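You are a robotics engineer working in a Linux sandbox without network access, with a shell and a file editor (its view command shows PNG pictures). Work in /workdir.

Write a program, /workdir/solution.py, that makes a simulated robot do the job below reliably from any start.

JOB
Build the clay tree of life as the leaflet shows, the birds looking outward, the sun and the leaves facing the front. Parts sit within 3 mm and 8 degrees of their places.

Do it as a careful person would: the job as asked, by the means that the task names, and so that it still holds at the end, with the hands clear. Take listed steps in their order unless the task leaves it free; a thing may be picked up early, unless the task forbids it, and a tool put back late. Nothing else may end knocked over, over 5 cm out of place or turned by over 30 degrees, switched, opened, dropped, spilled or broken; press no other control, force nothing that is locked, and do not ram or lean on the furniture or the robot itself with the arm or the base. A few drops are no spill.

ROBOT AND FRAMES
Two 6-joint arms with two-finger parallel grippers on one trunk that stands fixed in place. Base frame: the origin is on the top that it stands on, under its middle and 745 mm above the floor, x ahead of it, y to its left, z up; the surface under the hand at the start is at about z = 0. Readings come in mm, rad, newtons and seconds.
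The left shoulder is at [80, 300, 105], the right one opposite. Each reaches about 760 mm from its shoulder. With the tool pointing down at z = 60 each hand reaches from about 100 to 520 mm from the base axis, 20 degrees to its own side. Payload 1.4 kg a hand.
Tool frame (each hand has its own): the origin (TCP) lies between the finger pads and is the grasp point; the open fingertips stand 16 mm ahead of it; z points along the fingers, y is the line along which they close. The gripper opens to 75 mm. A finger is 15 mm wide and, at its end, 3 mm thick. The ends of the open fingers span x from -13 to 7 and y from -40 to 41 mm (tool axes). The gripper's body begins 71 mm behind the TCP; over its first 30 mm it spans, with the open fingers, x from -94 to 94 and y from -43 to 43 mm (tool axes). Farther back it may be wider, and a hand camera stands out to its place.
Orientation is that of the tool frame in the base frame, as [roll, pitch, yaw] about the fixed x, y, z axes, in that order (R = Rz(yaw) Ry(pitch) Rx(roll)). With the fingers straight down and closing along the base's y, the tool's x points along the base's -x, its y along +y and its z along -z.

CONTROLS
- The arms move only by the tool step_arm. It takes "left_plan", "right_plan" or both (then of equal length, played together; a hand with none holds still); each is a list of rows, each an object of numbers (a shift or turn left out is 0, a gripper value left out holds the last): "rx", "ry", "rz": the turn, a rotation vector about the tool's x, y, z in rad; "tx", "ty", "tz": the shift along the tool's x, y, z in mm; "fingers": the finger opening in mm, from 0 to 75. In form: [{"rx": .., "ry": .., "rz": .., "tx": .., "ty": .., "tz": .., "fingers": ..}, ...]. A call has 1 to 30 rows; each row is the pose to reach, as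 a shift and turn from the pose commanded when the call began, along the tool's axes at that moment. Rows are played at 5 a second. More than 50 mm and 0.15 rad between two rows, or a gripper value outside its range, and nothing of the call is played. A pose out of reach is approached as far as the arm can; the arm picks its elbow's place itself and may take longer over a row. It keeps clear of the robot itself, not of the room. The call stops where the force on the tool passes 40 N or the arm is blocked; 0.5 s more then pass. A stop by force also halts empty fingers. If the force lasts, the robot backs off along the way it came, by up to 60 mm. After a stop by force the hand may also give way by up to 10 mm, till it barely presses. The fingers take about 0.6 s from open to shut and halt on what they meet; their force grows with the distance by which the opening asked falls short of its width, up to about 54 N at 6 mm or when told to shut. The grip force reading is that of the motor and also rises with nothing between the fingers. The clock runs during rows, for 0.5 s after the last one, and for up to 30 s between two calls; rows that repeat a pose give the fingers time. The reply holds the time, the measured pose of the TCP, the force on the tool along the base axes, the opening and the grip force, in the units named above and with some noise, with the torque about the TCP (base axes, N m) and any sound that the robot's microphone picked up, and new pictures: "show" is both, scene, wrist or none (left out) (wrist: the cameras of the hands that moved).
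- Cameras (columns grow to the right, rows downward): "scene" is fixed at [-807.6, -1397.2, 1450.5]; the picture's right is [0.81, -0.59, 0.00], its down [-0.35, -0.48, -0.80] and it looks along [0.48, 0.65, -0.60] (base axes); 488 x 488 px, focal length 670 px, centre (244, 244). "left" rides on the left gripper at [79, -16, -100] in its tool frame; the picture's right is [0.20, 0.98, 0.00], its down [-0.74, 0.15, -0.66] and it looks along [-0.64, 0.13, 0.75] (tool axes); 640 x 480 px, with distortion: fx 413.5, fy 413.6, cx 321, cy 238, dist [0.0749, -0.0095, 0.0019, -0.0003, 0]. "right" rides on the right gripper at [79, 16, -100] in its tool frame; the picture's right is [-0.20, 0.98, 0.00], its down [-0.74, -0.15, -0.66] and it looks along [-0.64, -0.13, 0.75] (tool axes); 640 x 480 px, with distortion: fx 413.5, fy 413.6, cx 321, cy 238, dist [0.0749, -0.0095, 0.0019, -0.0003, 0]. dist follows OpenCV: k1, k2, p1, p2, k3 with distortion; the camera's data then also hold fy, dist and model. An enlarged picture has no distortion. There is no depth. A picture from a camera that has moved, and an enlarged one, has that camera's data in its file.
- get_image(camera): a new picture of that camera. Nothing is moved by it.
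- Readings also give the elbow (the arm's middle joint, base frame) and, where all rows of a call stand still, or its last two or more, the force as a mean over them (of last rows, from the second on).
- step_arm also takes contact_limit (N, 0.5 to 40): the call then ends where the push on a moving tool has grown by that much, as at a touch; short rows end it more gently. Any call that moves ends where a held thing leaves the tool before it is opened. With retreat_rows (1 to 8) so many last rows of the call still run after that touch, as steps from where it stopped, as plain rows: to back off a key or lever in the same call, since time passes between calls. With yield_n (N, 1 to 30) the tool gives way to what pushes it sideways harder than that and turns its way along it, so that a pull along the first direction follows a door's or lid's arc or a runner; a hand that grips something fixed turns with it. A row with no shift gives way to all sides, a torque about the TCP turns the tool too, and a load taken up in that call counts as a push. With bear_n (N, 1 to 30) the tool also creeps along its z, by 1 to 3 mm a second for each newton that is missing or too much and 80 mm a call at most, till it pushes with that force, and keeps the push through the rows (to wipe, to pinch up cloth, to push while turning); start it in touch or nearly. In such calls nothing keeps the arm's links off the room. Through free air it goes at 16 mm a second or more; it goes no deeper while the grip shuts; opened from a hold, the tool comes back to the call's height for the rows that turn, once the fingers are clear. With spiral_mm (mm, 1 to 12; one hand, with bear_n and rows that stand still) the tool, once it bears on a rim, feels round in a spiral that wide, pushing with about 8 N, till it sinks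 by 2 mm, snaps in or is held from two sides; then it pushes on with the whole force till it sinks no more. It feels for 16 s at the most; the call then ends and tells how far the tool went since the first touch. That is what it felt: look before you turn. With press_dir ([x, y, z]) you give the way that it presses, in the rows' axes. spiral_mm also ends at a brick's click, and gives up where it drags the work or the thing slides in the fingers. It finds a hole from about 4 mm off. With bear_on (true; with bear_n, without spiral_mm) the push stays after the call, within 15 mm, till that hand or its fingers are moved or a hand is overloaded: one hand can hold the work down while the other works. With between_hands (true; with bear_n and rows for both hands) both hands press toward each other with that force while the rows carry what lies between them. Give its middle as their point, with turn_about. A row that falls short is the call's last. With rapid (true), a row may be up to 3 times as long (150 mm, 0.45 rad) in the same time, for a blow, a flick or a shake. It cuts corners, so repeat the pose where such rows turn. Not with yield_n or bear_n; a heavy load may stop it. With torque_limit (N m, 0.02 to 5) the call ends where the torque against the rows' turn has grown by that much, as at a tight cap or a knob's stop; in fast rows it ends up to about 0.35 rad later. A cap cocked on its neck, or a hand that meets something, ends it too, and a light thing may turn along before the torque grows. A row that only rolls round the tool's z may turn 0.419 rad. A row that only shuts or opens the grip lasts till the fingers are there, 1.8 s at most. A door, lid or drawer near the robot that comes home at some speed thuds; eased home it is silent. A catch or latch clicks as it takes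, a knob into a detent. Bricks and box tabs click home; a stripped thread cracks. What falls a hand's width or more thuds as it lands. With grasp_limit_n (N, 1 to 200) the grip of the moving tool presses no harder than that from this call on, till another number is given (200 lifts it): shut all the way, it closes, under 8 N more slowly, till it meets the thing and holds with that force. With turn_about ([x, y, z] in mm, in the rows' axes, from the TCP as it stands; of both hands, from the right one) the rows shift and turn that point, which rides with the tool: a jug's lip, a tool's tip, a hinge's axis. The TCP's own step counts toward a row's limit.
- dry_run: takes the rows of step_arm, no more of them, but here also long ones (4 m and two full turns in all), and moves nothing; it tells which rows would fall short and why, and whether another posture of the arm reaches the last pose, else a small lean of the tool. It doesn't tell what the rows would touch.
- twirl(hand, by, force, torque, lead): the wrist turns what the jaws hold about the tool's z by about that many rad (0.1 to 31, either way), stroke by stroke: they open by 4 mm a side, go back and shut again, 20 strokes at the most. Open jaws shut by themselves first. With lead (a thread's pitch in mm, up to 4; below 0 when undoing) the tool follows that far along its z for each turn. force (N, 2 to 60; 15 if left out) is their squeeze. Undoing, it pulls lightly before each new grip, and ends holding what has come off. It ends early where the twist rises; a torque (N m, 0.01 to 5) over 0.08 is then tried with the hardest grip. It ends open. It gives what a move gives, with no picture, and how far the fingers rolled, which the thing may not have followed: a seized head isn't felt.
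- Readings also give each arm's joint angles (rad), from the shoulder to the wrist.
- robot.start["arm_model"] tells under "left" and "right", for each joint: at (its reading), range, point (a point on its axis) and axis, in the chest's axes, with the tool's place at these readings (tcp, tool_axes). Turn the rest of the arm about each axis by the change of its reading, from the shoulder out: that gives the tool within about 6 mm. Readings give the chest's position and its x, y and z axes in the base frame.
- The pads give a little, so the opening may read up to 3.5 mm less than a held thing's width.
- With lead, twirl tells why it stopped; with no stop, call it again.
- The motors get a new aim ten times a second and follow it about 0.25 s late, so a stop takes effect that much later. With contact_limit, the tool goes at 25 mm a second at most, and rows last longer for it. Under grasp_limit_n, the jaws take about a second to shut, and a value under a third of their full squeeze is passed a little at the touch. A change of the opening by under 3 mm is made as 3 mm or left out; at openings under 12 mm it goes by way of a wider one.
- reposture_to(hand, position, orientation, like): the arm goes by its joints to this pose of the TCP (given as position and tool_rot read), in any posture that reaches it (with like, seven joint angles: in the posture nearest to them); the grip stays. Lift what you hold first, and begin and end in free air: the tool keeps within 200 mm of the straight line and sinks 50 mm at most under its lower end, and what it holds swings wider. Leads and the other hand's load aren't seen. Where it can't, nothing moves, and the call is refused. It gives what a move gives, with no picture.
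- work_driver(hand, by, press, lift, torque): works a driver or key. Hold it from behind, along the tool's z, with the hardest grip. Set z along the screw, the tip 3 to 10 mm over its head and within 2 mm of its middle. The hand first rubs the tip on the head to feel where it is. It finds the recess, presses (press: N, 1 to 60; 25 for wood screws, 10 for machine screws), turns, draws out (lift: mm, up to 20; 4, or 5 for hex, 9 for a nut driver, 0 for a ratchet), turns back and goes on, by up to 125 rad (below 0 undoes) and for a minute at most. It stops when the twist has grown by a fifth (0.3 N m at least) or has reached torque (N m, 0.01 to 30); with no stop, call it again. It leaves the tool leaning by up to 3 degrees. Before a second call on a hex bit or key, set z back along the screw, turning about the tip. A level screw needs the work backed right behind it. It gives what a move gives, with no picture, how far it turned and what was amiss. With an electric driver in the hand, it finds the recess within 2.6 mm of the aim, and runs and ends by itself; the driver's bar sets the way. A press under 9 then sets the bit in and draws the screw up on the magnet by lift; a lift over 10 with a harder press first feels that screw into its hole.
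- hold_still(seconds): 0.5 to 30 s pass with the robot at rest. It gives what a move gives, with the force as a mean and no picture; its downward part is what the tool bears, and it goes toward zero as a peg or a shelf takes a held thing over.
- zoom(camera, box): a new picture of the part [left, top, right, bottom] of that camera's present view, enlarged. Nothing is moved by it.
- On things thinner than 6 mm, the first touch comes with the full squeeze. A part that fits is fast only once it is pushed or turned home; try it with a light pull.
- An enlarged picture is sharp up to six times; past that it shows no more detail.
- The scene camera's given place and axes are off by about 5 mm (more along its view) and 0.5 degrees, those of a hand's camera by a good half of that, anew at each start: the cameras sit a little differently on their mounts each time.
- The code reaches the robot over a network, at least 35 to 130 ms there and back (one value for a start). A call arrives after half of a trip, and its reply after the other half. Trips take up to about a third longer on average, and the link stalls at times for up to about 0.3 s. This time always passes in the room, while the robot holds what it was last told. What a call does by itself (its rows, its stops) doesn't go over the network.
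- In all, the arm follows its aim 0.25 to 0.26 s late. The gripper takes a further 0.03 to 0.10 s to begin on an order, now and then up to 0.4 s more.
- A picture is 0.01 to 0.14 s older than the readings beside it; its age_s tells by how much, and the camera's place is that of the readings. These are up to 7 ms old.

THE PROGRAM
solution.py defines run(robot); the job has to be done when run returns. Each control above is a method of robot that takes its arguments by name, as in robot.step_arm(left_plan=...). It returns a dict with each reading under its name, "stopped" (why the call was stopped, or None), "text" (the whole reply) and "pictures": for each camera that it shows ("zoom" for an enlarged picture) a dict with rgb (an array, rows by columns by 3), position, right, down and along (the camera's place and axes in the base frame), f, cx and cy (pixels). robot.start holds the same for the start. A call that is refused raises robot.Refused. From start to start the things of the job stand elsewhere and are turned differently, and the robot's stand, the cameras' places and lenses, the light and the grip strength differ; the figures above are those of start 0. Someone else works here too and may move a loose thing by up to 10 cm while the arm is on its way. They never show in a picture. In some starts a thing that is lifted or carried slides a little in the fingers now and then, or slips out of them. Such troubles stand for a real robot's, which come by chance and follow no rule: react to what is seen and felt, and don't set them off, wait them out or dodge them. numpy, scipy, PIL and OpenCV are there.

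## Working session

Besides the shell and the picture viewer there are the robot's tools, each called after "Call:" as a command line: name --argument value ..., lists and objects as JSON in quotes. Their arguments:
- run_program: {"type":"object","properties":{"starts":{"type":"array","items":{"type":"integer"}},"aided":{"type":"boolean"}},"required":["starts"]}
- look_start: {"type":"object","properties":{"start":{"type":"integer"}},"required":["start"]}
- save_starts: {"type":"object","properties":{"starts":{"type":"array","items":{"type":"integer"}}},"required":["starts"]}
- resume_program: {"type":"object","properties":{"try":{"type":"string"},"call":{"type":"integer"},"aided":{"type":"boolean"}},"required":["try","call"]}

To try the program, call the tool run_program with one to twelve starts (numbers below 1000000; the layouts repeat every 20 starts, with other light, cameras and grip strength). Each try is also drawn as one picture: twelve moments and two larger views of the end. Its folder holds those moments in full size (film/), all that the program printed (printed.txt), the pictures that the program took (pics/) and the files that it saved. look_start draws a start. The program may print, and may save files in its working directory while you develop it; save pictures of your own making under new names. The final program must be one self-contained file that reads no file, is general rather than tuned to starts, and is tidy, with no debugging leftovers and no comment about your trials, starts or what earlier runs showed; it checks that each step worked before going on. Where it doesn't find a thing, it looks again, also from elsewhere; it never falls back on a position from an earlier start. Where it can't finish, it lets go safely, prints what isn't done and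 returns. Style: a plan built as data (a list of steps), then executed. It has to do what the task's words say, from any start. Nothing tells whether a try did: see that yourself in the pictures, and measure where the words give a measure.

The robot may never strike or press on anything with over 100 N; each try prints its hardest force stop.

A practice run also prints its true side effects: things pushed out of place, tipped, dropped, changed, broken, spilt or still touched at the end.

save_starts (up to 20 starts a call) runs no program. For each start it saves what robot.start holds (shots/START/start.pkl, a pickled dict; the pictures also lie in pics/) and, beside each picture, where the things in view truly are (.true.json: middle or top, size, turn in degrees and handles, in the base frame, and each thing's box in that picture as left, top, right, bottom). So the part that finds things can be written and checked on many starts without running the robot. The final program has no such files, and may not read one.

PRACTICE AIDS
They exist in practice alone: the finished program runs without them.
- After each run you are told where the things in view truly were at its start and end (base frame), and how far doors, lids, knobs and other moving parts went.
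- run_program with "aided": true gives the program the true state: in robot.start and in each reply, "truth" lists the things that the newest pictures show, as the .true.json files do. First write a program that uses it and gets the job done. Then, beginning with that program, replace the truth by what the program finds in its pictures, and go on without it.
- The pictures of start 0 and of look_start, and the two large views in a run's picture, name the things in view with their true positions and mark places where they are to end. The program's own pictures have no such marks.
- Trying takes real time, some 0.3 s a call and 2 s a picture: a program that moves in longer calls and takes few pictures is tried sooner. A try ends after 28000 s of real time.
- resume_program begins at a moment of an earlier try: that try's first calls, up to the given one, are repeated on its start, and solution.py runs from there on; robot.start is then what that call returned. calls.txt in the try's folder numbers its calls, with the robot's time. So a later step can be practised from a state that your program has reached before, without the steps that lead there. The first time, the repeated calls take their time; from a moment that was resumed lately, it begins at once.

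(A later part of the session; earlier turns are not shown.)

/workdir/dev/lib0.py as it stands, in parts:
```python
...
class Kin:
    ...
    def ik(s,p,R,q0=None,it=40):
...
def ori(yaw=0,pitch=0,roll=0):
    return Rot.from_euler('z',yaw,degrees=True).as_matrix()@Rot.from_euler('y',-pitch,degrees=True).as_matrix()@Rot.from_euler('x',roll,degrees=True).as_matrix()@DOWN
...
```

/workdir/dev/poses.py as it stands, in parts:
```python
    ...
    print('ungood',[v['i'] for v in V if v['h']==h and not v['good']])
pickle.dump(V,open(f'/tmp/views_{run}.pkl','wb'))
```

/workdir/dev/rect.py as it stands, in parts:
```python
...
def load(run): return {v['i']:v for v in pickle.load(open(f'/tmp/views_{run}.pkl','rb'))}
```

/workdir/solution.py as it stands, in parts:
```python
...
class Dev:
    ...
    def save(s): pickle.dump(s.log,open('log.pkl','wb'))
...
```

View /tmp/m.png

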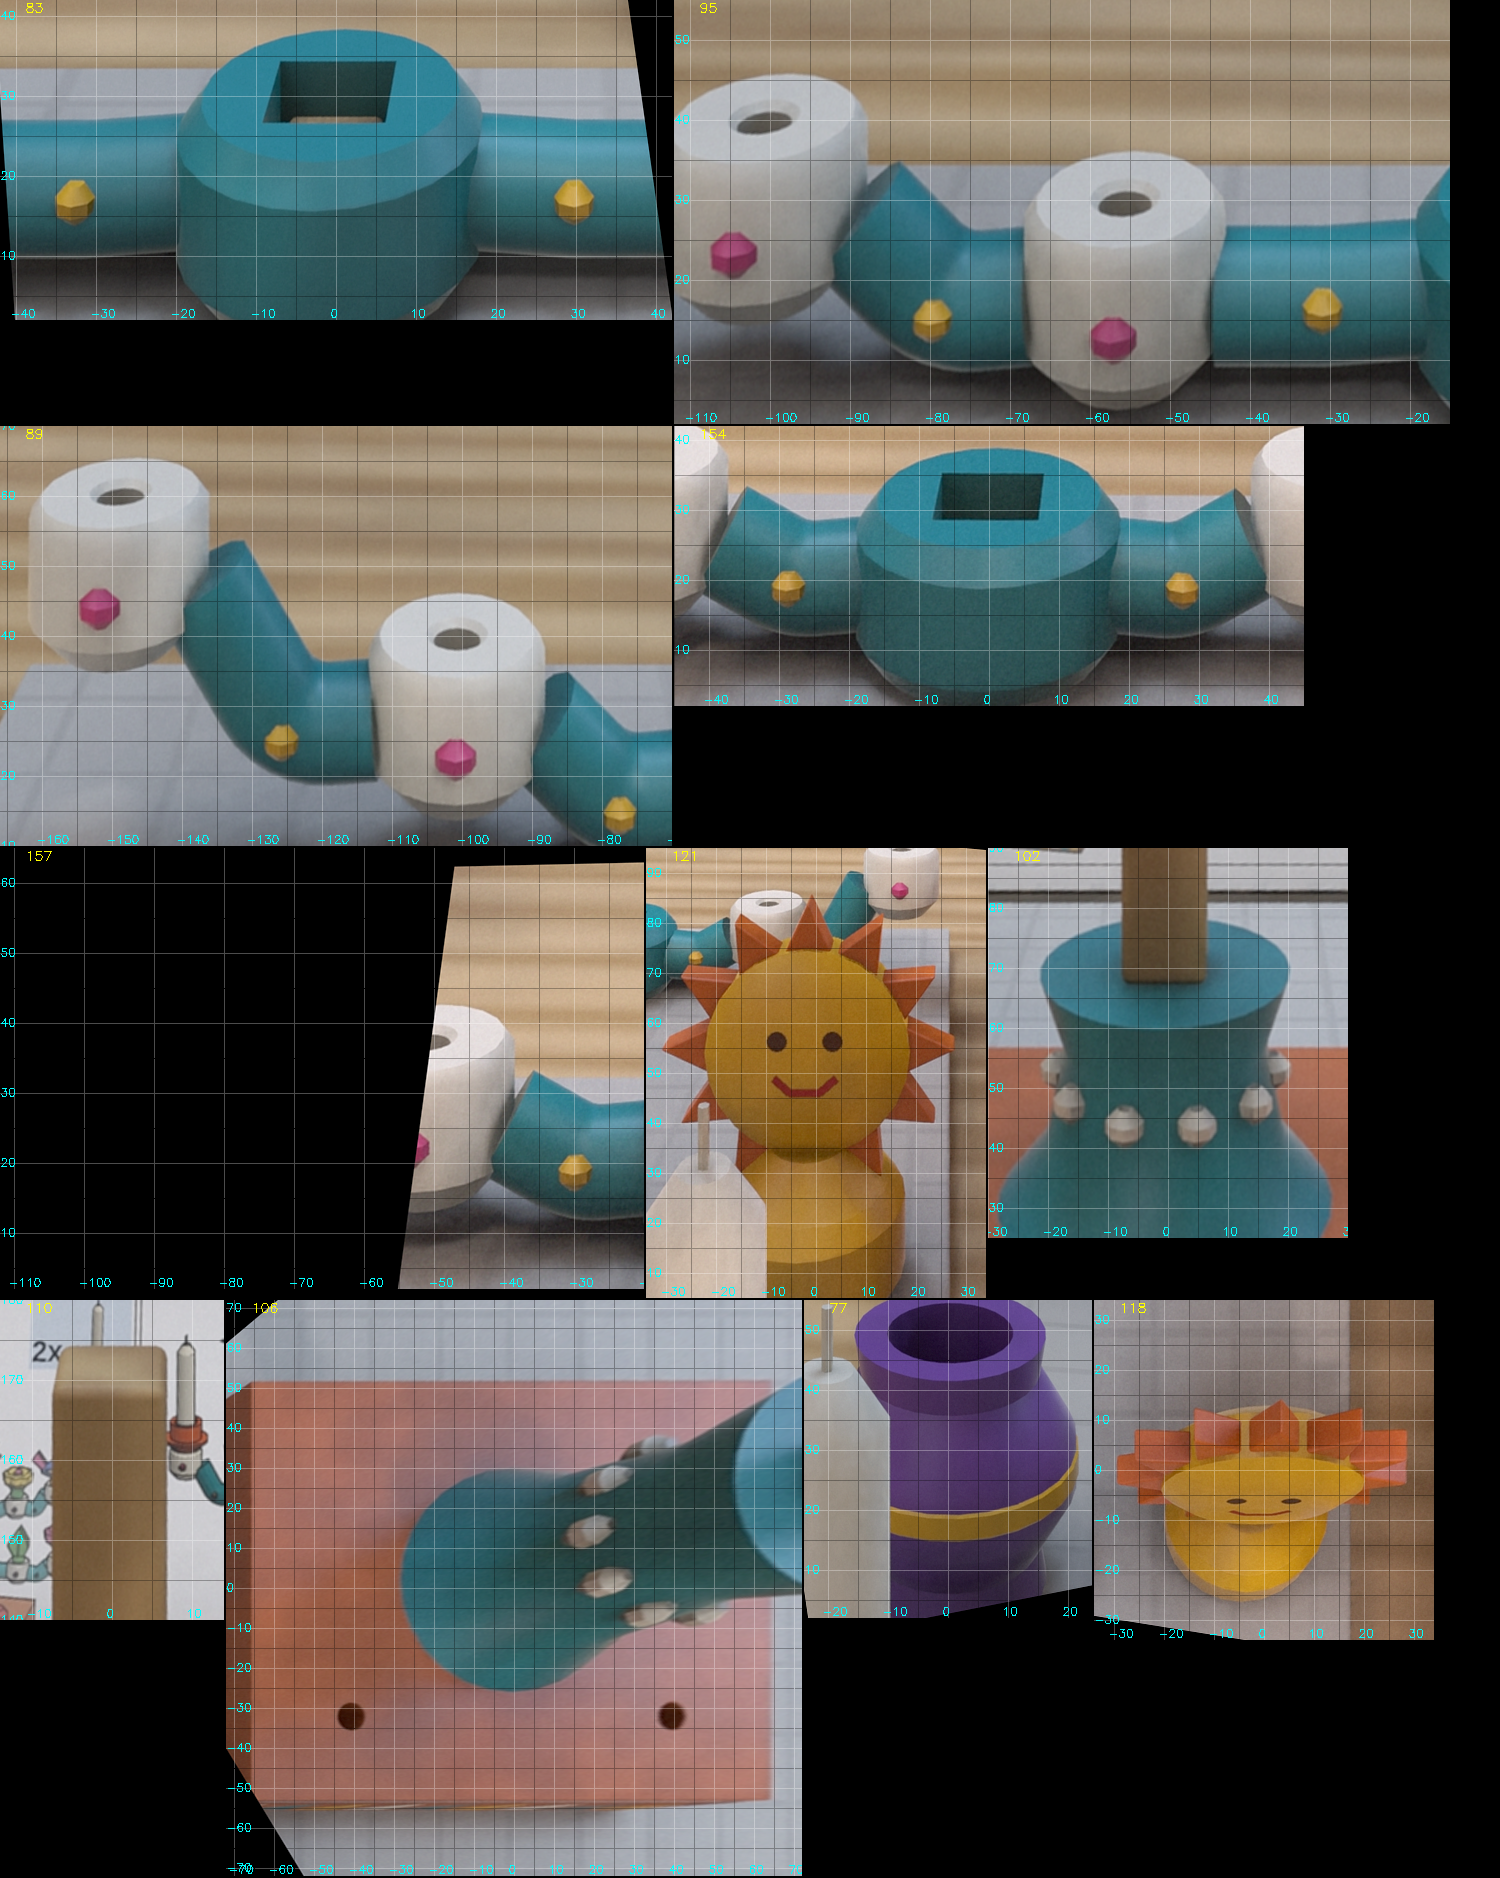

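```bash
mkdir -p /workdir/src && cd /workdir/src
cat > a_geometry.py <<'EOF'
import cv2
import numpy as np
from scipy.optimize import least_squares
from scipy.spatial.transform import Rotation

# --------------------------------------------------------------------------- geometry

X, Y, Z = np.eye(3)


def unit(v):
    v = np.asarray(v, float)
    return v / np.maximum(np.linalg.norm(v, axis=-1, keepdims=True), 1e-12)


def turn(vector):
    """Rotation matrix of a rotation vector."""
    return cv2.Rodrigues(np.asarray(vector, float))[0]


def turn_vector(matrix):
    return Rotation.from_matrix(matrix).as_rotvec()


def spin(degrees):
    return turn(Z * np.radians(degrees))


def turn_onto(a, b):
    """The shortest rotation that takes direction a to direction b."""
    axis = np.cross(a, b)
    return turn(unit(axis) * np.arctan2(np.linalg.norm(axis), np.dot(a, b)))


def angle_between(a, b):
    return np.degrees(np.arccos(np.clip(unit(a) @ unit(b), -1, 1)))


def wrap(value, period):
    return (value + period / 2) % period - period / 2


class Pose:
    """A rigid transform: position p (mm) and rotation matrix R."""

    def __init__(self, p=(0, 0, 0), R=np.eye(3)):
        self.p, self.R = np.array(p, float), np.array(R, float)

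    def __mul__(self, other):
        return Pose(self.p + self.R @ other.p, self.R @ other.R)

    def __call__(self, points):
        return np.asarray(points, float) @ self.R.T + self.p

    def inverse(self):
        return Pose(-self.R.T @ self.p, self.R.T)

    def shifted(self, by):
        return Pose(self.p + by, self.R)

    def towards(self, other, share):
        return Pose(self.p + share * (other.p - self.p), turn(share * turn_vector(other.R @ self.R.T)) @ self.R)

    @property
    def yaw(self):
        return np.degrees(np.arctan2(self.R[1, 0] - self.R[0, 1], self.R[0, 0] + self.R[1, 1]))

    @property
    def tilt(self):
        return angle_between(self.R[:, 2], Z)


EOF
cat > b_mesh.py <<'EOF'
# --------------------------------------------------------------------------- shapes of the things

COLOURS = dict(
    orange=(175, 80, 35), pink=(190, 62, 120), yellow=(200, 155, 35), green=(62, 125, 42), lime=(135, 160, 50),
    red=(175, 48, 48), blue=(52, 82, 175), purple=(88, 50, 130), teal=(38, 112, 125), white=(185, 183, 180),
    clay=(165, 85, 58), wood=(145, 112, 68), gold=(180, 125, 28), dark=(40, 36, 34))
COLOUR_NAMES = list(COLOURS)


def skin(rings, colour):
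    """Triangles over a stack of closed rings of points; colour is one name, or one for each band."""
    rings = np.asarray(rings, float)
    count, n = rings.shape[:2]
    k, i = (a.ravel() for a in np.meshgrid(np.arange(count - 1), np.arange(n), indexing='ij'))
    a, b = k * n + i, k * n + (i + 1) % n
    names = [colour] * (count - 1) if isinstance(colour, str) else colour
    paint = np.array([COLOUR_NAMES.index(name) for name in names])[k]
    return rings.reshape(-1, 3), np.r_[np.c_[a, b, b + n], np.c_[a, b + n, a + n]], np.r_[paint, paint]


def lathe(colour, sides, profile, at=(0, 0, 0), axis=Z, phase=0, petals=0):
    """A turned body. The profile runs (radius, height[, ripple]) from the bottom over the outside to the top."""
    t = (np.arange(sides) + phase) * 2 * np.pi / sides
    rings = []
    for r, z, *ripple in profile:
        r = r + sum(ripple) * np.cos(petals * t)
        rings.append(np.c_[r * np.cos(t), r * np.sin(t), np.full(sides, z)])
    return skin(np.array(rings) @ turn_onto(Z, axis).T + at, colour)


def slab(colour, corners, half, bevel, at=(0, 0, 0), mirror=False):
    """A convex plate that faces x, with corners (y, z) running from +y over the top, and eased edges."""
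    c = np.array(corners, float)
    if mirror:
        c = np.r_[c, (c * [-1, 1])[::-1]]
    out = unit(np.roll(c, -1, 0) - c) @ [[0, -1], [1, 0]]
    mitre = out + np.roll(out, 1, 0)
    inner = c - bevel * mitre / (mitre * out).sum(1, keepdims=True)
    middle = np.tile(c.mean(0), (len(c), 1))
    layers = [(middle, -half), (inner, -half), (c, bevel - half), (c, half - bevel), (inner, half), (middle, half)]
    return skin(np.array([np.c_[np.full(len(c), x), ring] for ring, x in layers]) + at, colour)


def block(colour, layers):
    """An upright bar from layers (half length in x, half length in y, cut off the corners, height)."""
    signs = np.array([(1, 1), (1, 1), (-1, 1), (-1, 1), (-1, -1), (-1, -1), (1, -1), (1, -1)])
    cuts = np.array([(0, 1), (1, 0), (1, 0), (0, 1)] * 2)
    return skin([np.c_[signs * ([a, b] - cuts * cut), np.full(8, z)] for a, b, cut, z in layers], colour)


def hub(colour, sides, profile, hole):
    """A turned body with a square hole through it."""
    t = np.arange(sides) * 2 * np.pi / sides
    circle = np.c_[np.cos(t), np.sin(t)]
    square = hole * circle / np.abs(circle).max(1, keepdims=True)
    layers = [(square, profile[0][1])] + [(r * circle, z) for r, z in profile] + [(square, profile[-1][1])]
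    return skin([np.c_[ring, np.full(sides, z)] for ring, z in layers + layers[:1]], colour)


def branch(colour, radius, path, sides=12):
    """A round limb along a path of (y, z)."""
    path = np.c_[np.zeros(len(path)), path]
    legs = unit(np.diff(path, axis=0))
    along = unit(np.r_[legs[:1], legs[:-1] + legs[1:], legs[-1:]])
    t = np.arange(sides)[:, None] * 2 * np.pi / sides
    rings = [p + radius * (np.cos(t) * X + np.sin(t) * np.cross(a, X)) for p, a in zip(path, along)]
    return skin([np.tile(path[0], (sides, 1))] + rings + [np.tile(path[-1], (sides, 1))], colour)


def knob(colour, at, radius):
    profile = [(0, -1), (.4, -1), (1, -.25), (1, .25), (.4, 1), (0, 1)]
    return lathe(colour, 8, np.array(profile) * radius, at)


def around(count, solid, axis=Z, centre=(0, 0, 0)):
    """Copies of a solid, evenly spaced round an axis."""
    points, faces, paint = solid
    return merge([((points - centre) @ turn(axis * 2 * np.pi * k / count).T + centre, faces, paint)
                  for k in range(count)])


def merge(solids):
    starts = np.cumsum([0] + [len(s[0]) for s in solids])
    return (np.concatenate([s[0] for s in solids]), np.concatenate([s[1] + k for s, k in zip(solids, starts)]),
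            np.concatenate([s[2] for s in solids]))


class Shape:
    """A coloured triangle mesh that knows which of its edges show from a viewpoint."""

    def __init__(self, *solids):
        self.points, faces, paint = merge(solids)
        a, b, c = self.points[faces].transpose(1, 0, 2)
        normals = np.cross(b - a, c - a)
        real = np.linalg.norm(normals, axis=1) > 1e-6
        self.faces, self.paint, self.normals = faces[real], paint[real], unit(normals[real])
        _, first, same = np.unique(self.points.round(4) + 0.0, axis=0, return_index=True, return_inverse=True)
        ends = np.sort(first[same.ravel()][self.faces[:, [0, 1, 1, 2, 2, 0]].reshape(-1, 2)], axis=1)
        order = np.lexsort(ends.T)
        pair = np.flatnonzero((ends[order[:-1]] == ends[order[1:]]).all(1))
        self.edges = ends[order[pair]]
        self.sides = np.c_[order[pair], order[pair + 1]] // 3
        left, right = self.sides.T
        self.sharp = ((self.normals[left] * self.normals[right]).sum(1) < .6) | (self.paint[left] != self.paint[right])

    def facing(self, eye):
        return ((eye - self.points[self.faces[:, 0]]) * self.normals).sum(1) > 0

    def drawn_edges(self, eye):
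        front = self.facing(eye)[self.sides]
        return np.flatnonzero((front[:, 0] != front[:, 1]) | (front.all(1) & self.sharp))


EOF
cat > c_models.py <<'EOF'
def peg():
    return lathe('wood', 12, [(0, -14), (2.0, -14), (3.0, -12.5), (3.0, 0), (0, 0)])


def flower(petals, heart):
    return Shape(
        peg(), lathe('green', 16, [(0, 0), (6.8, 0), (6.8, 8.0), (9.0, 12.0), (0, 12.0)]),
        lathe(petals, 48, [(0, 12.0), (9.0, 12.0, 0.8), (16.0, 15.0, 1.4), (16.0, 23.0, 1.4), (13.0, 26.0, 1.2),
                           (5.0, 24.0, 0.4), (0, 24.0)], petals=8),
        lathe(heart, 8, [(0, 23), (5.3, 24), (5.3, 26.5), (2.2, 29.5), (0, 29.5)]))


def socket(y, z):
    body = lathe(['white'] * 6 + ['dark'] * 2, 20, [(0, -22), (9.5, -22), (12.5, -18.0), (12.5, -2.5), (10.8, 0),
                                                    (4.6, 0), (3.5, -1.1), (3.5, -16), (0, -16)], (0, y, z))
    return merge([body, knob('pink', (12.2, y, z - 11.5), 3.0), knob('pink', (-12.2, y, z - 11.5), 3.0)])


def bough(sockets, limbs, dots):
    half = [socket(y, z) for y, z in sockets] + [branch('teal', 7.8, path) for path in limbs]
    half += [knob('yellow', (x, y, z), 2.5) for y, z in dots for x in (-7.8, 7.8)]
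    return Shape(hub('teal', 24, [(15.5, 0), (18.5, 4.0), (18.5, 18.0), (15.5, 22)], 7.5), around(2, merge(half)))


def make_shapes():
    return {
        'trunk': Shape(
            block('clay', [(0, 0, 0, 0), (52.5, 65.0, 0, 0), (52.5, 65.0, 0, 22), (0, 0, 0, 22)]),
            *[lathe('dark', 16, [(0, 22), (3.5, 22), (3.5, 22.05), (0, 22.05)], (-32.0, y, 0)) for y in (40, -40)],
            lathe('teal', 24, [(0, 22), (27.5, 22), (18.0, 37.0), (16.0, 46.0), (20.0, 60), (0, 60)]),
            around(10, knob('white', (0, 17.5, 41.5), 3.0)),
            block('wood', [(7.0, 7.0, 0.7, 60), (7.0, 7.0, 0.7, 161.0), (6.2, 6.2, 0.5, 162), (0, 0, 0, 162)])),
        'long bough': bough([(56.0, 22.0), (102.0, 32.0), (148.0, 52.0)],
                            [[(17, 10.0), (46, 9.0)], [(67, 9.0), (79.0, 9.0), (89.0, 19.0)],
                             [(113, 19.0), (125.0, 19.0), (135.0, 40.0)]], [(31.0, 10.0), (79.0, 9.0), (125.0, 19.0)]),
        'short bough': bough([(50.0, 28.0), (94.0, 46.0)],
                             [[(17, 11.0), (28.0, 11.0), (38.0, 16.0)], [(61, 15.0), (72.0, 15.0), (81.0, 34.0)]],
                             [(28.0, 11.0), (72.0, 15.0)]),
        'bead': Shape(lathe(['purple'] * 3 + ['gold'] + ['purple'] * 5, 20, [
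            (10.3, 0), (15.5, 0), (14.0, 6.0), (20.5, 18.5), (20.5, 21.5), (14.0, 34.0), (15.7, 40), (10.3, 40),
            (10.3, 20), (10.3, 0)])),
        'sun': Shape(
            lathe('gold', 20, [(0, 0), (15.5, 0), (18.5, 4.0), (18.5, 17.0), (12.0, 24.0), (0, 24.0)]),
            lathe('gold', 24, [(0, -6.0), (20.0, -6.0), (20.0, 6.0), (0, 6.0)], (0, 0, 47.0), X),
            around(12, slab('orange', [(4.3, 66.0), (0, 76.0), (-4.3, 66.0)], 4.0, 0.3), X, (0, 0, 47.0)),
            *[lathe('dark', 12, [(0, -6.1), (2.0, -6.1), (2.0, -6), (0, -6)], (0, y, 50.5), X) for y in (5.5, -5.5)]),
        'holder': Shape(peg(), lathe('orange', 20, [
            (0, 0), (6.5, 0), (9.0, 3.0), (17.0, 6.0), (17.0, 9.0), (12.3, 9.0), (12.3, 22), (9.0, 22), (7.5, 20.0),
            (7.5, 9), (0, 9)])),
        'candle': Shape(lathe('white', 16, [(0, 0), (6.0, 0), (7.0, 1.0), (7.0, 69.0), (3.0, 76), (0, 76)]),
                        lathe('white', 6, [(0, 76), (0.7, 76), (0.7, 83.0), (0, 83.0)])),
        'pink flower': flower('pink', 'yellow'),
        'yellow flower': flower('yellow', 'pink'),
        'pear': Shape(peg(), lathe('lime', 16, [(0, 0), (6.0, 0), (10.5, 4.0), (12.0, 8.0), (12.0, 16.0), (6.5, 24.0),
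                                                (5.0, 29.0), (2.5, 30.0), (0, 30.0)]),
                      lathe('dark', 6, [(0, 30), (0.9, 30), (0.9, 35.0), (0, 35.0)])),
        'apple': Shape(peg(), lathe('red', 16, [(0, 0), (7.0, 0), (11.0, 3.0), (12.8, 7.0), (12.8, 19.0), (8.0, 25.0),
                                                (0, 25.0)]),
                       lathe('dark', 6, [(0, 25), (0.9, 25), (0.9, 30.0), (0, 30.0)])),
        'leaf': Shape(peg(), lathe('green', 16, [(0, 0), (7.2, 0), (6.3, 6.0), (0, 6.0)]),
                      slab('green', [(4.0, 5.0), (11.0, 16.0), (10.8, 21.0), (0.6, 38.0)], 4.5, 0.6, mirror=True),
                      around(2, slab('white', [(0.7, 8.0), (0.7, 31.0)], 0.1, 0.01, (-4.6, 0, 0), mirror=True))),
        'bird': Shape(
            peg(), lathe('yellow', 16, [(0, 0), (7.2, 0), (5.5, 9.0), (0, 9.0)]),
            lathe('blue', 16, [(0, -17.0), (4.0, -17.0), (8.5, -12.0), (10.7, -4.0), (10.0, 5.0), (6.5, 12.0),
                               (3.0, 16.0), (0, 16.0)], (0, 0, 18.0), Y),
            lathe('blue', 12, [(0, -7.5), (3.2, -7.5), (7.5, -2.2), (7.5, 2.2), (3.2, 7.5), (0, 7.5)],
                  (0, -12.5, 30.5)),
            lathe('yellow', 8, [(0, 0), (2.5, 0), (0.3, 8.0), (0, 8.0)], (0, -19.0, 30.5), -Y),
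            slab('pink', [(15.0, 16.0), (27.5, 28.0), (22.0, 35.0), (11.0, 21.0)], 3.0, 0.4),
            *[slab('white', [(11.0, 17.0), (-4.0, 19.5), (-6.5, 17.0), (-2.5, 12.0)], 0.8, 0.2, (x, 0, 0))
              for x in (10.2, -10.2)],
            *[knob('dark', (x, -15.0, 32.0), 1.3) for x in (6.8, -6.8)]),
    }


SHAPES = make_shapes()


EOF
cat > d_vision.py <<'EOF'
# --------------------------------------------------------------------------- seeing

PALETTE = np.array(list(COLOURS.values()), np.float32)
DARK, WHITE = COLOUR_NAMES.index('dark'), COLOUR_NAMES.index('white')
UNKNOWN, HIDDEN = -1, -2


class Picture:
    """An undistorted picture with the place of the camera that took it."""

    def __init__(self, rgb, focal, centre, camera, balance=1.0):
        self.rgb = rgb.astype(np.float32) * np.float32(balance)
        self.focal, self.centre, self.camera = np.array(focal, float), np.array(centre, float), camera
        self.size = np.array(rgb.shape[1::-1])
        self.blurred = {}

    def pixels(self, local):
        """Where points of the camera's frame show."""
        return self.centre + self.focal * local[..., :2] / np.maximum(local[..., 2:], 1)

    def project(self, points):
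        return self.pixels(self.camera.inverse()(points))

    def rays(self, uv):
        flat = (np.asarray(uv, float) - self.centre) / self.focal
        return np.concatenate([flat, np.ones_like(flat[..., :1])], -1)

    def on_level(self, uv, height):
        ray = self.rays(uv) @ self.camera.R.T
        return self.camera.p + ray * (height - self.camera.p[2]) / np.minimum(ray[..., 2:], -1e-3)

    def holds(self, uv, margin=0):
        return ((uv > margin) & (uv < self.size - margin)).all(-1)

    def sample(self, uv, blur):
        if blur not in self.blurred:
            self.blurred[blur] = cv2.GaussianBlur(self.rgb, (0, 0), blur)
        return cv2.remap(self.blurred[blur], (uv - .5).astype(np.float32), None, cv2.INTER_LINEAR,
                         borderMode=cv2.BORDER_REPLICATE)


def likeness(rgb, paint):
    """How well colours agree with paints (indices that broadcast), whatever the shading: 0 to 1."""
    def split(colour):
        level = colour.mean(-1)
        chroma = (colour - level[..., None]) / (level[..., None] + 8)
        return level, chroma, np.sqrt((chroma ** 2).sum(-1)) + 1e-6

    level, chroma, strength = split(rgb)
    _, wanted, wanted_strength = split(PALETTE[paint])
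    hue = (chroma * wanted).sum(-1) / (strength * wanted_strength)
    coloured = np.exp((hue - 1) / .045) * np.clip(strength / wanted_strength * 2.5 - .5, 0, 1)
    white = np.clip(2 - strength / .2, 0, 1) * np.clip(level / 30 - 1.5, 0, 1)
    dark = np.clip(3 - level / 55, 0, 1)
    return np.where(paint == DARK, dark, np.where(paint == WHITE, white, coloured))


def cast(picture, things, uv):
    """Depth and paint of the nearest of some (shape, pose) at each pixel."""
    depth, paint = np.full(len(uv), np.inf), np.full(len(uv), UNKNOWN)
    for shape, pose in things:
        seen = picture.camera.inverse() * pose
        local = seen(shape.points)
        flat = picture.pixels(local)
        front = np.flatnonzero(shape.facing(seen.inverse().p) & (local[shape.faces, 2].min(1) > 5))
        corners = flat[shape.faces[front]]
        low, high = corners.min(1), corners.max(1)
        near = ((high > uv.min(0)) & (low < uv.max(0))).all(1)
        front, corners, low, high = front[near], corners[near], low[near], high[near]
        i, k = np.nonzero((uv[:, :1] >= low[:, 0]) & (uv[:, :1] <= high[:, 0])
                          & (uv[:, 1:] >= low[:, 1]) & (uv[:, 1:] <= high[:, 1]))
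        d = corners[k] - uv[i, None]
        w = d[:, [1, 2, 0], 0] * d[:, [2, 0, 1], 1] - d[:, [1, 2, 0], 1] * d[:, [2, 0, 1], 0]
        inside = (w <= 0).all(1) & (w.sum(1) < -1e-9)
        i, k, w = i[inside], front[k[inside]], w[inside]
        z = w.sum(1) / (w / local[shape.faces[k], 2]).sum(1)
        np.minimum.at(depth, i, z)
        nearest = z <= depth[i]
        paint[i[nearest]] = shape.paint[k[nearest]]
    return depth, paint


class Outline:
    """Points on the edges of a shape that a picture should show, with the paint on both their sides."""

    def __init__(self, picture, shape, pose, others=(), count=500):
        seen = picture.camera.inverse() * pose
        ends = shape.edges[shape.drawn_edges(seen.inverse().p)]
        local = seen(shape.points[ends])
        flat = picture.pixels(local)
        length = np.linalg.norm(flat[:, 1] - flat[:, 0], axis=1)
        length *= (local[..., 2].min(1) > 20) & (flat.max(1) > 0).all(1) & (flat.min(1) < picture.size).all(1)
        total = np.cumsum(length)
        marks = np.arange(.5, total[-1], max(total[-1] / (2 * count), 1.5))
        k = np.searchsorted(total, marks)
        self.ends, self.share = ends[k], ((total[k] - marks) / length[k])[:, None]
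        self.points = shape.points[self.ends[:, 0]] * (1 - self.share) + shape.points[self.ends[:, 1]] * self.share
        self.normal = unit(flat[k, 1] - flat[k, 0]) @ [[0, -1], [1, 0]]
        self.uv = picture.pixels(seen(self.points))
        self.paint = np.zeros((len(k), 2), int)
        self.keep(picture.holds(self.uv, 5))
        if not len(self.uv):
            return
        probes = self.uv + self.normal * np.array([-.02, .02, -2, 2])[:, None, None]
        depth, paint = (a.reshape(4, -1) for a in cast(picture, [(shape, pose)], probes.reshape(-1, 2)))
        z = seen(self.points)[:, 2]
        shown = depth[:2].max(0) > z - .25
        if others:
            probes = self.uv + self.normal * np.array([-4, 4])[:, None, None]
            shown &= cast(picture, others, probes.reshape(-1, 2))[0].reshape(2, -1).min(0) > z - 3
        self.paint = paint[2:].T
        self.keep(shown & (self.paint.max(1) >= 0))

    def keep(self, which):
        for name in ('ends', 'share', 'points', 'normal', 'uv', 'paint'):
            setattr(self, name, getattr(self, name)[which])

    @property
    def weight(self):
        """Creases within one paint show only where the light favours them."""
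        return np.where(self.paint[:, 0] == self.paint[:, 1], .3, 1)

    def agreement(self, before, after):
        """How well the colours on the two sides of candidate edges suit each point."""
        paint = self.paint[:, None]
        like = [likeness(rgb, paint.max(2) * (paint[..., k] < 0) + paint[..., k] * (paint[..., k] >= 0))
                for k, rgb in enumerate((before, after))]
        plain = np.isin(paint.max(2), (WHITE, DARK))
        like = [np.where(paint[..., k] >= 0, .05 + .95 * a, 1 - np.where(plain, 0, .7) * a) for k, a in enumerate(like)]
        return like[0] * like[1]


def contrast(a, b):
    return np.sqrt(((a - b) ** 2).sum(-1)) / (a.mean(-1) + b.mean(-1) + 60)


def best_shift(picture, outline, reach):
    """The shift in the picture, within reach pixels, that lays an outline best on what is there."""
    step = max(reach / 14, 1.0)
    u, v = np.meshgrid(*[np.arange(-reach, reach + .1, step)] * 2)
    shifts = np.c_[u.ravel(), v.ravel()]
    outline.keep(slice(None, None, len(outline.uv) // 160 + 1))
    gap = outline.normal[:, None] * (1 + step)
    before, after = (picture.sample(outline.uv[:, None] + shifts + side * gap, round(step * .5, 1)) for side in (-1, 1))
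    score = outline.weight @ (np.tanh(contrast(before, after) / .12) * outline.agreement(before, after))
    return shifts[np.argmax(score * (1 - .1 * (shifts ** 2).sum(1) / reach ** 2))]


def find_edges(picture, outline, reach):
    """For each point of an outline: how far along its normal the edge is, and how surely."""
    steps = np.arange(-int(reach) - 4, int(reach) + 5)
    line = outline.uv[:, None] + outline.normal[:, None] * steps[:, None]
    along = (outline.normal @ [[0, 1], [-1, 0]])[:, None]
    rgb = sum(picture.sample(line + k * along, .7) for k in (-1, 0, 1)) / 3
    slope = np.sqrt(((rgb[:, 2:] - rgb[:, :-2]) ** 2).sum(-1))[:, 1:-1]
    left, middle, right = slope[:, :-2], slope[:, 1:-1], slope[:, 2:]
    before, after = rgb[:, :-6], rgb[:, 6:]
    strength = np.tanh(contrast(rgb[:, 1:-5], rgb[:, 5:-1]) / .09) * outline.agreement(before, after)
    strength *= (middle >= left) & (middle > right) & picture.holds(line[:, 3:-3], 3)
    offset = steps[3:-3] + .5 * (left - right) / np.minimum(left - 2 * middle + right, -1e-6)
    best = (np.arange(len(rgb)), np.argmax(strength * np.exp(-.5 * (steps[3:-3] / reach) ** 2), 1))
    return np.clip(offset[best], -reach - 1, reach + 1), strength[best] * outline.weight


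def edge_slopes(picture, outline, pose):
    """How the points of an outline move along their normals as the thing shifts and turns (world axes)."""
    local = picture.camera.inverse()(pose(outline.points))
    n = outline.normal * picture.focal / local[:, 2:]
    push = np.c_[n, -(n * local[:, :2]).sum(1) / local[:, 2]] @ picture.camera.R.T
    return np.c_[push, np.cross(outline.points @ pose.R.T, push)]


class Fit:
    """The pose in which a shape agrees best with some pictures.

    spread holds the doubt about the guess: mm along, then degrees about, the world's axes.
    score tells what share of the outline was found where it belongs; count, how many points were in view.
    """

    def __init__(self, pictures, shape, guess, spread, others=(), search=4.0):
        self.pose, self.score, self.count, self.doubt = guess, 0.0, 0, np.array(spread, float)
        prior = np.diag(1 / np.r_[spread[:3], np.radians(spread[3:])] ** 2)
        if search:
            self.coarse(pictures[0], shape, others, search, prior)
        for reach in (9, 6, 4, 3, 2):
            outlines = [Outline(picture, shape, self.pose, others) for picture in pictures]
            used = [(p, o) for p, o in zip(pictures, outlines) if len(o.uv) > 8]
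            if not used:
                return
            offset, sure = np.concatenate([find_edges(p, o, reach) for p, o in used], axis=1)
            slopes = np.concatenate([edge_slopes(p, o, self.pose) for p, o in used])
            drift = np.r_[self.pose.p - guess.p, turn_vector(self.pose.R @ guess.R.T)]
            step = np.zeros(6)
            for scale in reach * np.array([.6, .4, .3, .25, .25]):
                weight = sure / (1 + ((offset - slopes @ step) / scale) ** 2) ** 2 * min(1, 60 / len(sure)) / scale ** 2
                information = (slopes.T * weight) @ slopes + prior
                step = np.linalg.solve(information, (slopes.T * weight) @ offset - prior @ drift)
            self.pose = Pose(self.pose.p + step[:3], turn(step[3:]) @ self.pose.R)
        found = np.minimum(sure * 2, 1) * np.exp(-.5 * ((offset - slopes @ step) / 1.2) ** 2)
        self.score = found.sum() / np.minimum(np.concatenate([o.weight for _, o in used]) * 2, 1).sum()
        self.count = len(sure)
        self.doubt = np.sqrt(np.diag(np.linalg.inv(information))) * np.r_[1, 1, 1, [180 / np.pi] * 3]

    def coarse(self, picture, shape, others, search, prior):
        outline = Outline(picture, shape, self.pose, others)
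        if len(outline.uv) <= 8:
            return
        middle = picture.camera.inverse()(self.pose(outline.points.mean(0)))
        shift = best_shift(picture, outline, search * picture.focal[0] / middle[2])
        slopes = np.c_[np.eye(2), -middle[:2] / middle[2]] @ picture.camera.R.T * picture.focal[0] / middle[2]
        self.pose = self.pose.shifted(np.linalg.solve(slopes.T @ slopes + prior[:3, :3], slopes.T @ shift))


EOF
cat > ../dev/vt.py <<'EOF'
# dev helpers: load src, draw fits
import glob,pickle,sys,time
from PIL import Image
for _f in sorted(glob.glob('/workdir/src/[a-y]_*.py')): exec(compile(open(_f).read(),_f,'exec'))
np.set_printoptions(precision=2,suppress=True,linewidth=190)
def views(run): return {v['i']:v for v in pickle.load(open(f'/tmp/views_{run}.pkl','rb'))}
def pic(v): return Picture(v['rgb'],(v['f'],v['fy']),(v['cx'],v['cy']),Pose(v['p'],v['R']))
def draw(p,things,others=(),label='',crop=True,size=370,flip=True):
    im=np.ascontiguousarray(np.clip(p.rgb,0,255).astype(np.uint8)); os_=[Outline(p,s,T,others,250) for s,T in things]
    uv=np.concatenate([o.uv for o in os_]) if os_ else np.zeros((0,2))
    lo,hi=np.zeros(2),p.size*1.
    if crop and len(uv): lo=np.maximum(uv.min(0)-20,0); hi=np.minimum(uv.max(0)+20,p.size)
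    lo=lo.astype(int); hi=hi.astype(int); k=size/max(hi-lo) if crop else size/p.size[0]
    im=cv2.resize(im[lo[1]:hi[1],lo[0]:hi[0]],None,fx=k,fy=k,interpolation=cv2.INTER_CUBIC if k>1 else cv2.INTER_AREA)
    for o in os_:
        if not len(o.uv): continue
        off,sure=find_edges(p,o,2)
        for u,e,s in zip((o.uv-lo)*k,off,sure):
            cv2.circle(im,(int(u[0]*16-8),int(u[1]*16-8)),12,(0,255,0) if abs(e)<1.2 and s>.1 else (255,255,0) if s>.1 else (255,0,255),-1,cv2.LINE_AA,4)
    if flip: im=np.ascontiguousarray(im[::-1,::-1])
    cv2.putText(im,label,(3,12),0,.42,(255,255,255),1); return im
def mont(ims,W=1500,out='/tmp/m.png'):
    x=y=h=0; M=np.zeros((8000,W,3),np.uint8)
    for i in ims:
        if x+i.shape[1]>W: x=0;y+=h;h=0
        M[y:y+i.shape[0],x:x+i.shape[1]]=i; x+=i.shape[1]+2; h=max(h,i.shape[0]+2)
    Image.fromarray(M[:y+h]).save(out)
TRUE=dict(left={'holder':(245,288,25),'pink flower':(245,346,25),'yellow flower':(245,404,25),'candle':(245,462,9),'leaf':(330,289,25),'bird':(330,347,25),'pear':(330,404,25),'bead':(330,462,9),'long bough':(460,315,9),'trunk':(330,95,9)},
 right={'holder':(330,-226,25),'pink flower':(330,-168,25),'yellow flower':(245,-168,25),'candle':(245,-342,9),'leaf':(245,-283,25),'bird':(245,-225,25),'apple':(330,-284,25),'sun':(330,-342,9),'short bough':(460,-260,9),'trunk':(330,95,9)})
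EOF
cd ../dev; cat > t1.py <<'EOF'
from vt import *
V=views('007_start17'); N=dict(pink='pink flower',yellow='yellow flower',hubL='long bough',endL='long bough',midL='long bough',hubS='short bough',endS='short bough',base='trunk',post='trunk')
ims=[]
for i in (11,17,23,41,53,59,62,68,77,86,89,102,110,124,133,157):
    v=V[i]; n=N.get(v['name'],v['name']); p=pic(v); g=Pose(TRUE[v['h']][n]); t=time.time()
    floor=[(Shape(block('wood',[(0,0,0,9),(12,30,0,9),(12,30,0,25),(0,0,0,25)])),Pose(g.p*[1,1,0]))] if g.p[2]==25 or n=='candle' else []
    f=Fit([p],SHAPES[n],g,(3,3,1,.5,.5,2),floor)
    print(i,n,f.pose.p-g.p,np.degrees(turn_vector(f.pose.R)),round(f.score,2),f.count,round(time.time()-t,2))
    ims.append(draw(p,[(SHAPES[n],f.pose)],floor,str(i)))
mont(ims)
EOF
python3 t1.py
```

```text
11 holder [-0.17  0.32  0.73] [ 0.05 -0.14  0.09] 0.47 723 0.14
17 holder [-0.57  0.8   0.37] [-0.16 -0.04 -0.37] 0.42 605 0.14
23 pink flower [ 3.28 -0.69  0.33] [-0.03  0.06 -0.36] 0.15 602 0.16
41 candle [-0.02  1.08  1.39] [ 0.22  0.05 -0.16] 0.84 608 0.1
53 leaf [-1.48  1.77 -0.88] [-0.12  0.05  1.38] 0.35 584 0.13
59 bird [-0.41 -0.76 -0.1 ] [-0.02 -0.1   0.73] 0.22 512 0.15
62 bird [-0.72 -0.21 -0.22] [-0.04  0.17  0.69] 0.24 521 0.14
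68 pear [0.52 0.11 0.78] [-0.22  0.01 -0.48] 0.51 623 0.13
77 bead [ 0.77 -0.37  0.59] [ 0.04 -0.02 -0.04] 0.3 717 0.13
86 long bough [-0.68  0.17 -0.15] [0.5  0.02 0.67] 0.39 461 0.2
89 long bough [-1.13  0.31  0.5 ] [0.18 0.02 0.66] 0.34 555 0.22
102 trunk [ 0.24  0.61 -0.39] [0.02 0.19 0.03] 0.6 680 0.15
110 trunk [ 1.66  0.27 -0.05] [0.01 0.11 0.81] 0.97 494 0.08
124 sun [0.41 3.09 0.6 ] [ 0.02 -0.02  0.26] 0.38 469 0.14
133 apple [0.53 2.06 1.02] [-0.11 -0.06 -0.31] 0.44 646 0.1
157 short bough [1.29 1.3  0.61] [-0.   -0.13 -0.02] 0.38 551 0.2
```

View /tmp/m.png

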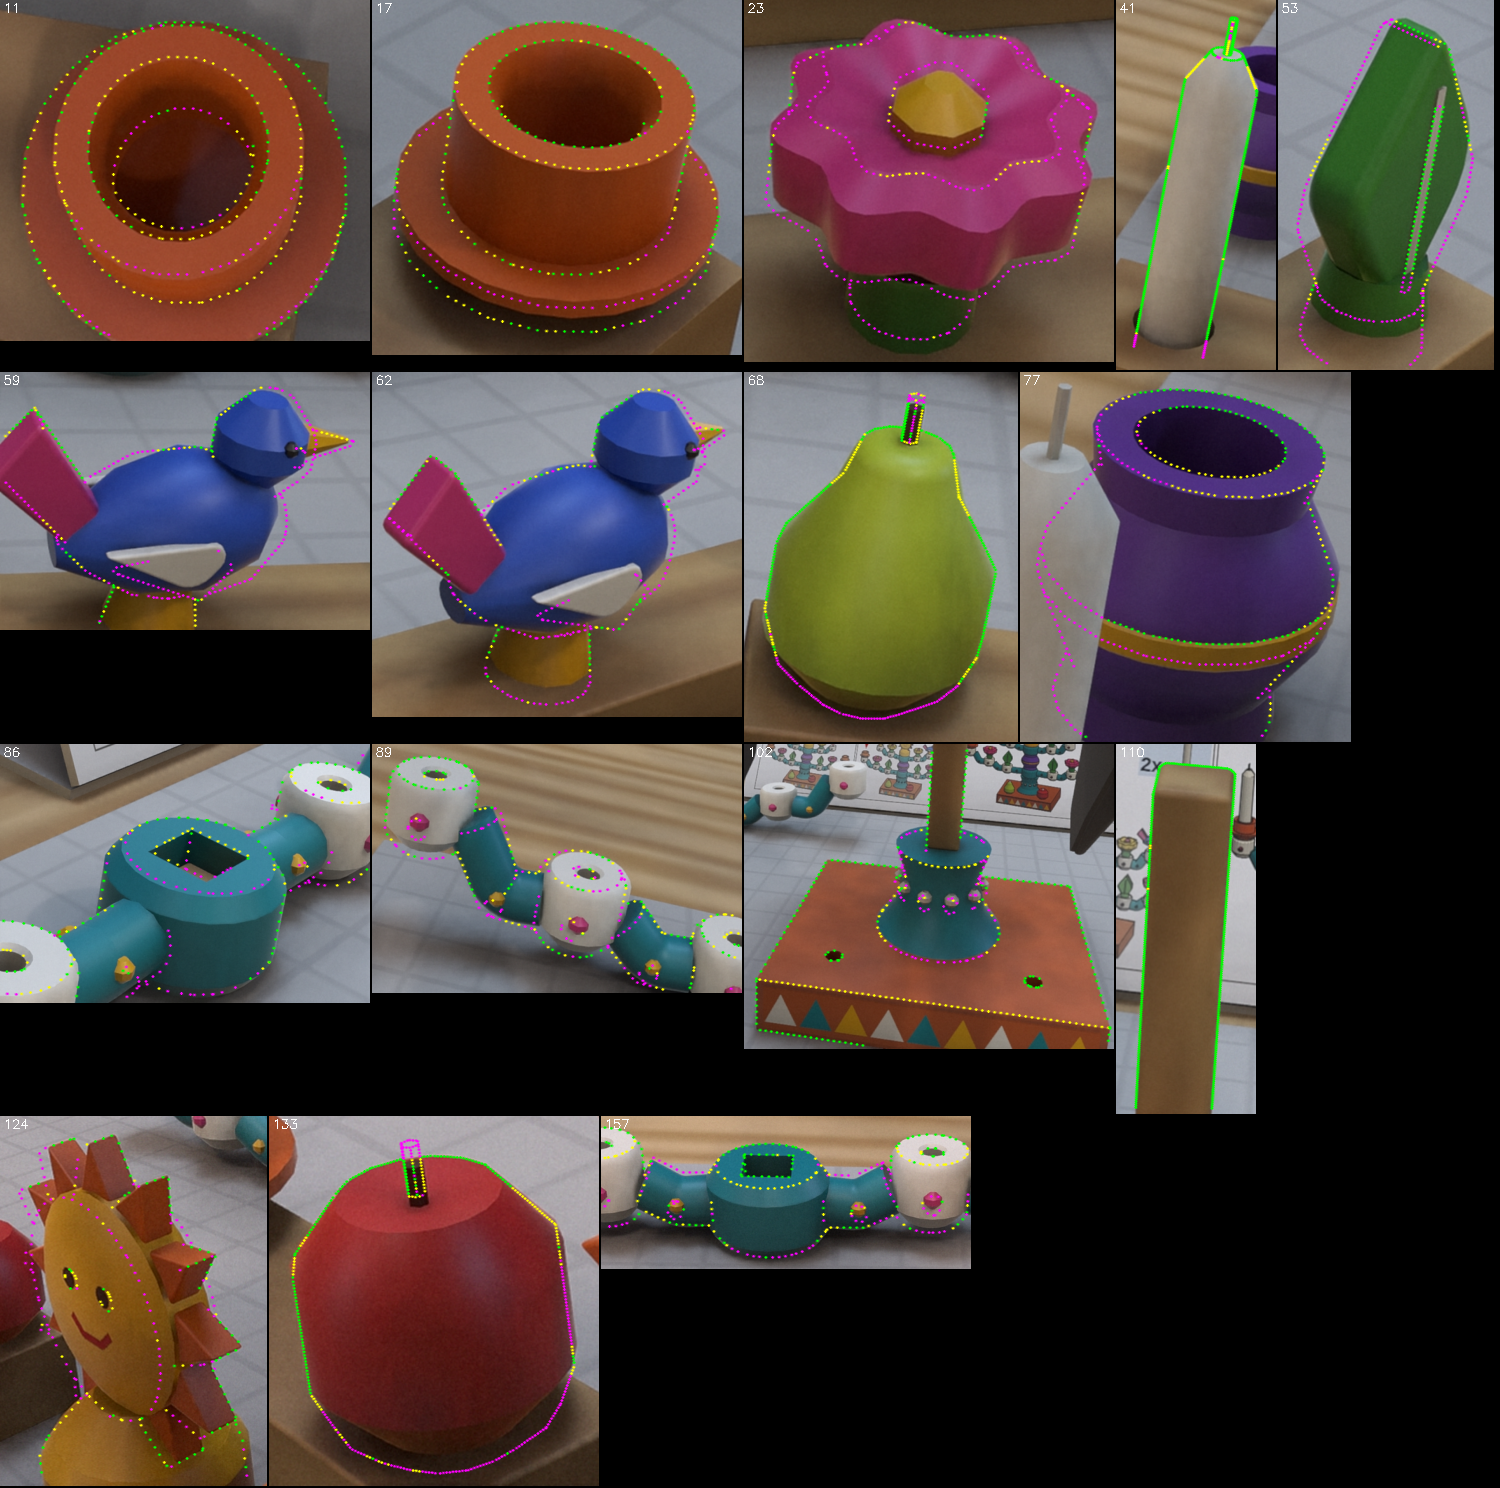

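```bash
cd /workdir/dev
python3 - <<'EOF'
from lib0 import *
d=pickle.load(open('../shots/0/start.pkl','rb')); K={h:Kin(d['arm_model'][h]) for h in ('left','right')}
yaws=list(range(-120,121,15)); print(' '*24,*['%4d'%y for y in yaws])
for h,n,p in [('left','pear',(298,135,65)),('left','long pick',(460,315,22)),('left','long pick up',(460,315,90)),('left','long top',(330,95,195)),('left','leaf',(330,151,140)),('left','holder',(330,243,160)),('left','bead',(330,95,205)),('left','sun',(330,95,230)),('left','yellow',(330,145,202)),('left','bird',(330,189,220)),('left','candle',(330,243,210)),('left','bird pick',(330,347,45)),('left','bead pick',(330,462,30)),('left','mid',(280,-30,40)),
  ('right','apple',(298,55,65)),('right','leaf',(330,39,140)),('right','pink',(330,-7,140)),('right','holder',(330,-53,160)),('right','short pick',(460,-260,22)),('right','short top',(330,95,195)),('right','sun',(330,95,230)),('right','yellow',(330,45,202)),('right','bird',(330,1,220)),('right','candle',(330,-53,210))]:
    o=[]
    for y in yaws:
        ok=[]
        for pit in range(0,61,5):
            q,e,m=K[h].ik(np.array(p,float),ori(y,pit))
            if e<.1 and m.min()>.06: ok.append(pit); break
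        o.append('%4d'%ok[0] if ok else '   -')
    print('%-6s%-18s'%(h,n),*o)
EOF
```

```text
                         -120 -105  -90  -75  -60  -45  -30  -15    0   15   30   45   60   75   90  105  120
left  pear                  0    0    0    0    0    0    0    0    0    0    0    0    0    0    -    -    -
left  long pick             -    0    0    0    0    0    0    0    0    0    0    0    0    0    0    0    0
left  long pick up          -    0    0    0    0    0    0    0    0    0    0    0    0    0    0    0    0
left  long top              -   30   20   15   15   15   15   15   15   20   30    -    -    -    -    -    -
left  leaf                  0    0    0    0    0    0    0    0    0    0    0    0    0    0    0    -    -
left  holder                0    0    0    0    0    0    0    0    0    0    0    0    0    0    0    0    -
left  bead                  -   40   20   20   15   15   15   15   20   20   40    -    -    -    -    -    -
left  sun                   -    -   30   25   20   20   20   20   25   30    -    -    -    -    -    -    -
left  yellow                -    -   25   15   15   15   15   15   15   15   25    -    -    -    -    -    -
left  bird                  -    -    -   25   20   20   15   15   20   20   25    -    -    -    -    -    -
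left  candle                -    -    -   35   20   15   15   15   15   15   20   25    -    -    -    -    -
left  bird pick             -    0    0    0    0    0    0    0    0    0    0    0    0    0    0    0    0
left  bead pick             -    -    0    0    0    0    0    0    0    0    0    0    0    0    0    0    0
left  mid                   0    0    0    0    0    0    0    0    0    0    0    0    0    -    -    -    -
right apple                 -    -    -    -    0    0    0    0    0    0    0    0    0    0    0    0    0
right leaf                  -    -    -    -    -    -    -   20   15   15   15   15   15   15   15   15   25
right pink                  -    -    -    -    -    -   15   10   10   10   10   10   10   10   10   10   15
right holder                -    -    -    -    -    -   15   10   10   10   10   10   10   10   10   10   25
right short pick            -    0    0    0    0    0    0    0    0    0    0    0    0    0    0    0    0
right short top             -    -    -    -    -    -    -    -   40   35   30   30   30   30   30   35   50
right sun                   -    -    -    -    -    -    -    -   50   40   35   35   35   35   40   45    -
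right yellow                -    -    -    -    -    -    -   50   35   25   25   25   25   25   25   35   55
right bird                  -    -    -    -    -    -    -   45   30   25   25   25   25   25   30   35    -
right candle                -    -    -    -    -    -    -   30   20   20   20   20   20   20   25   35    -
```

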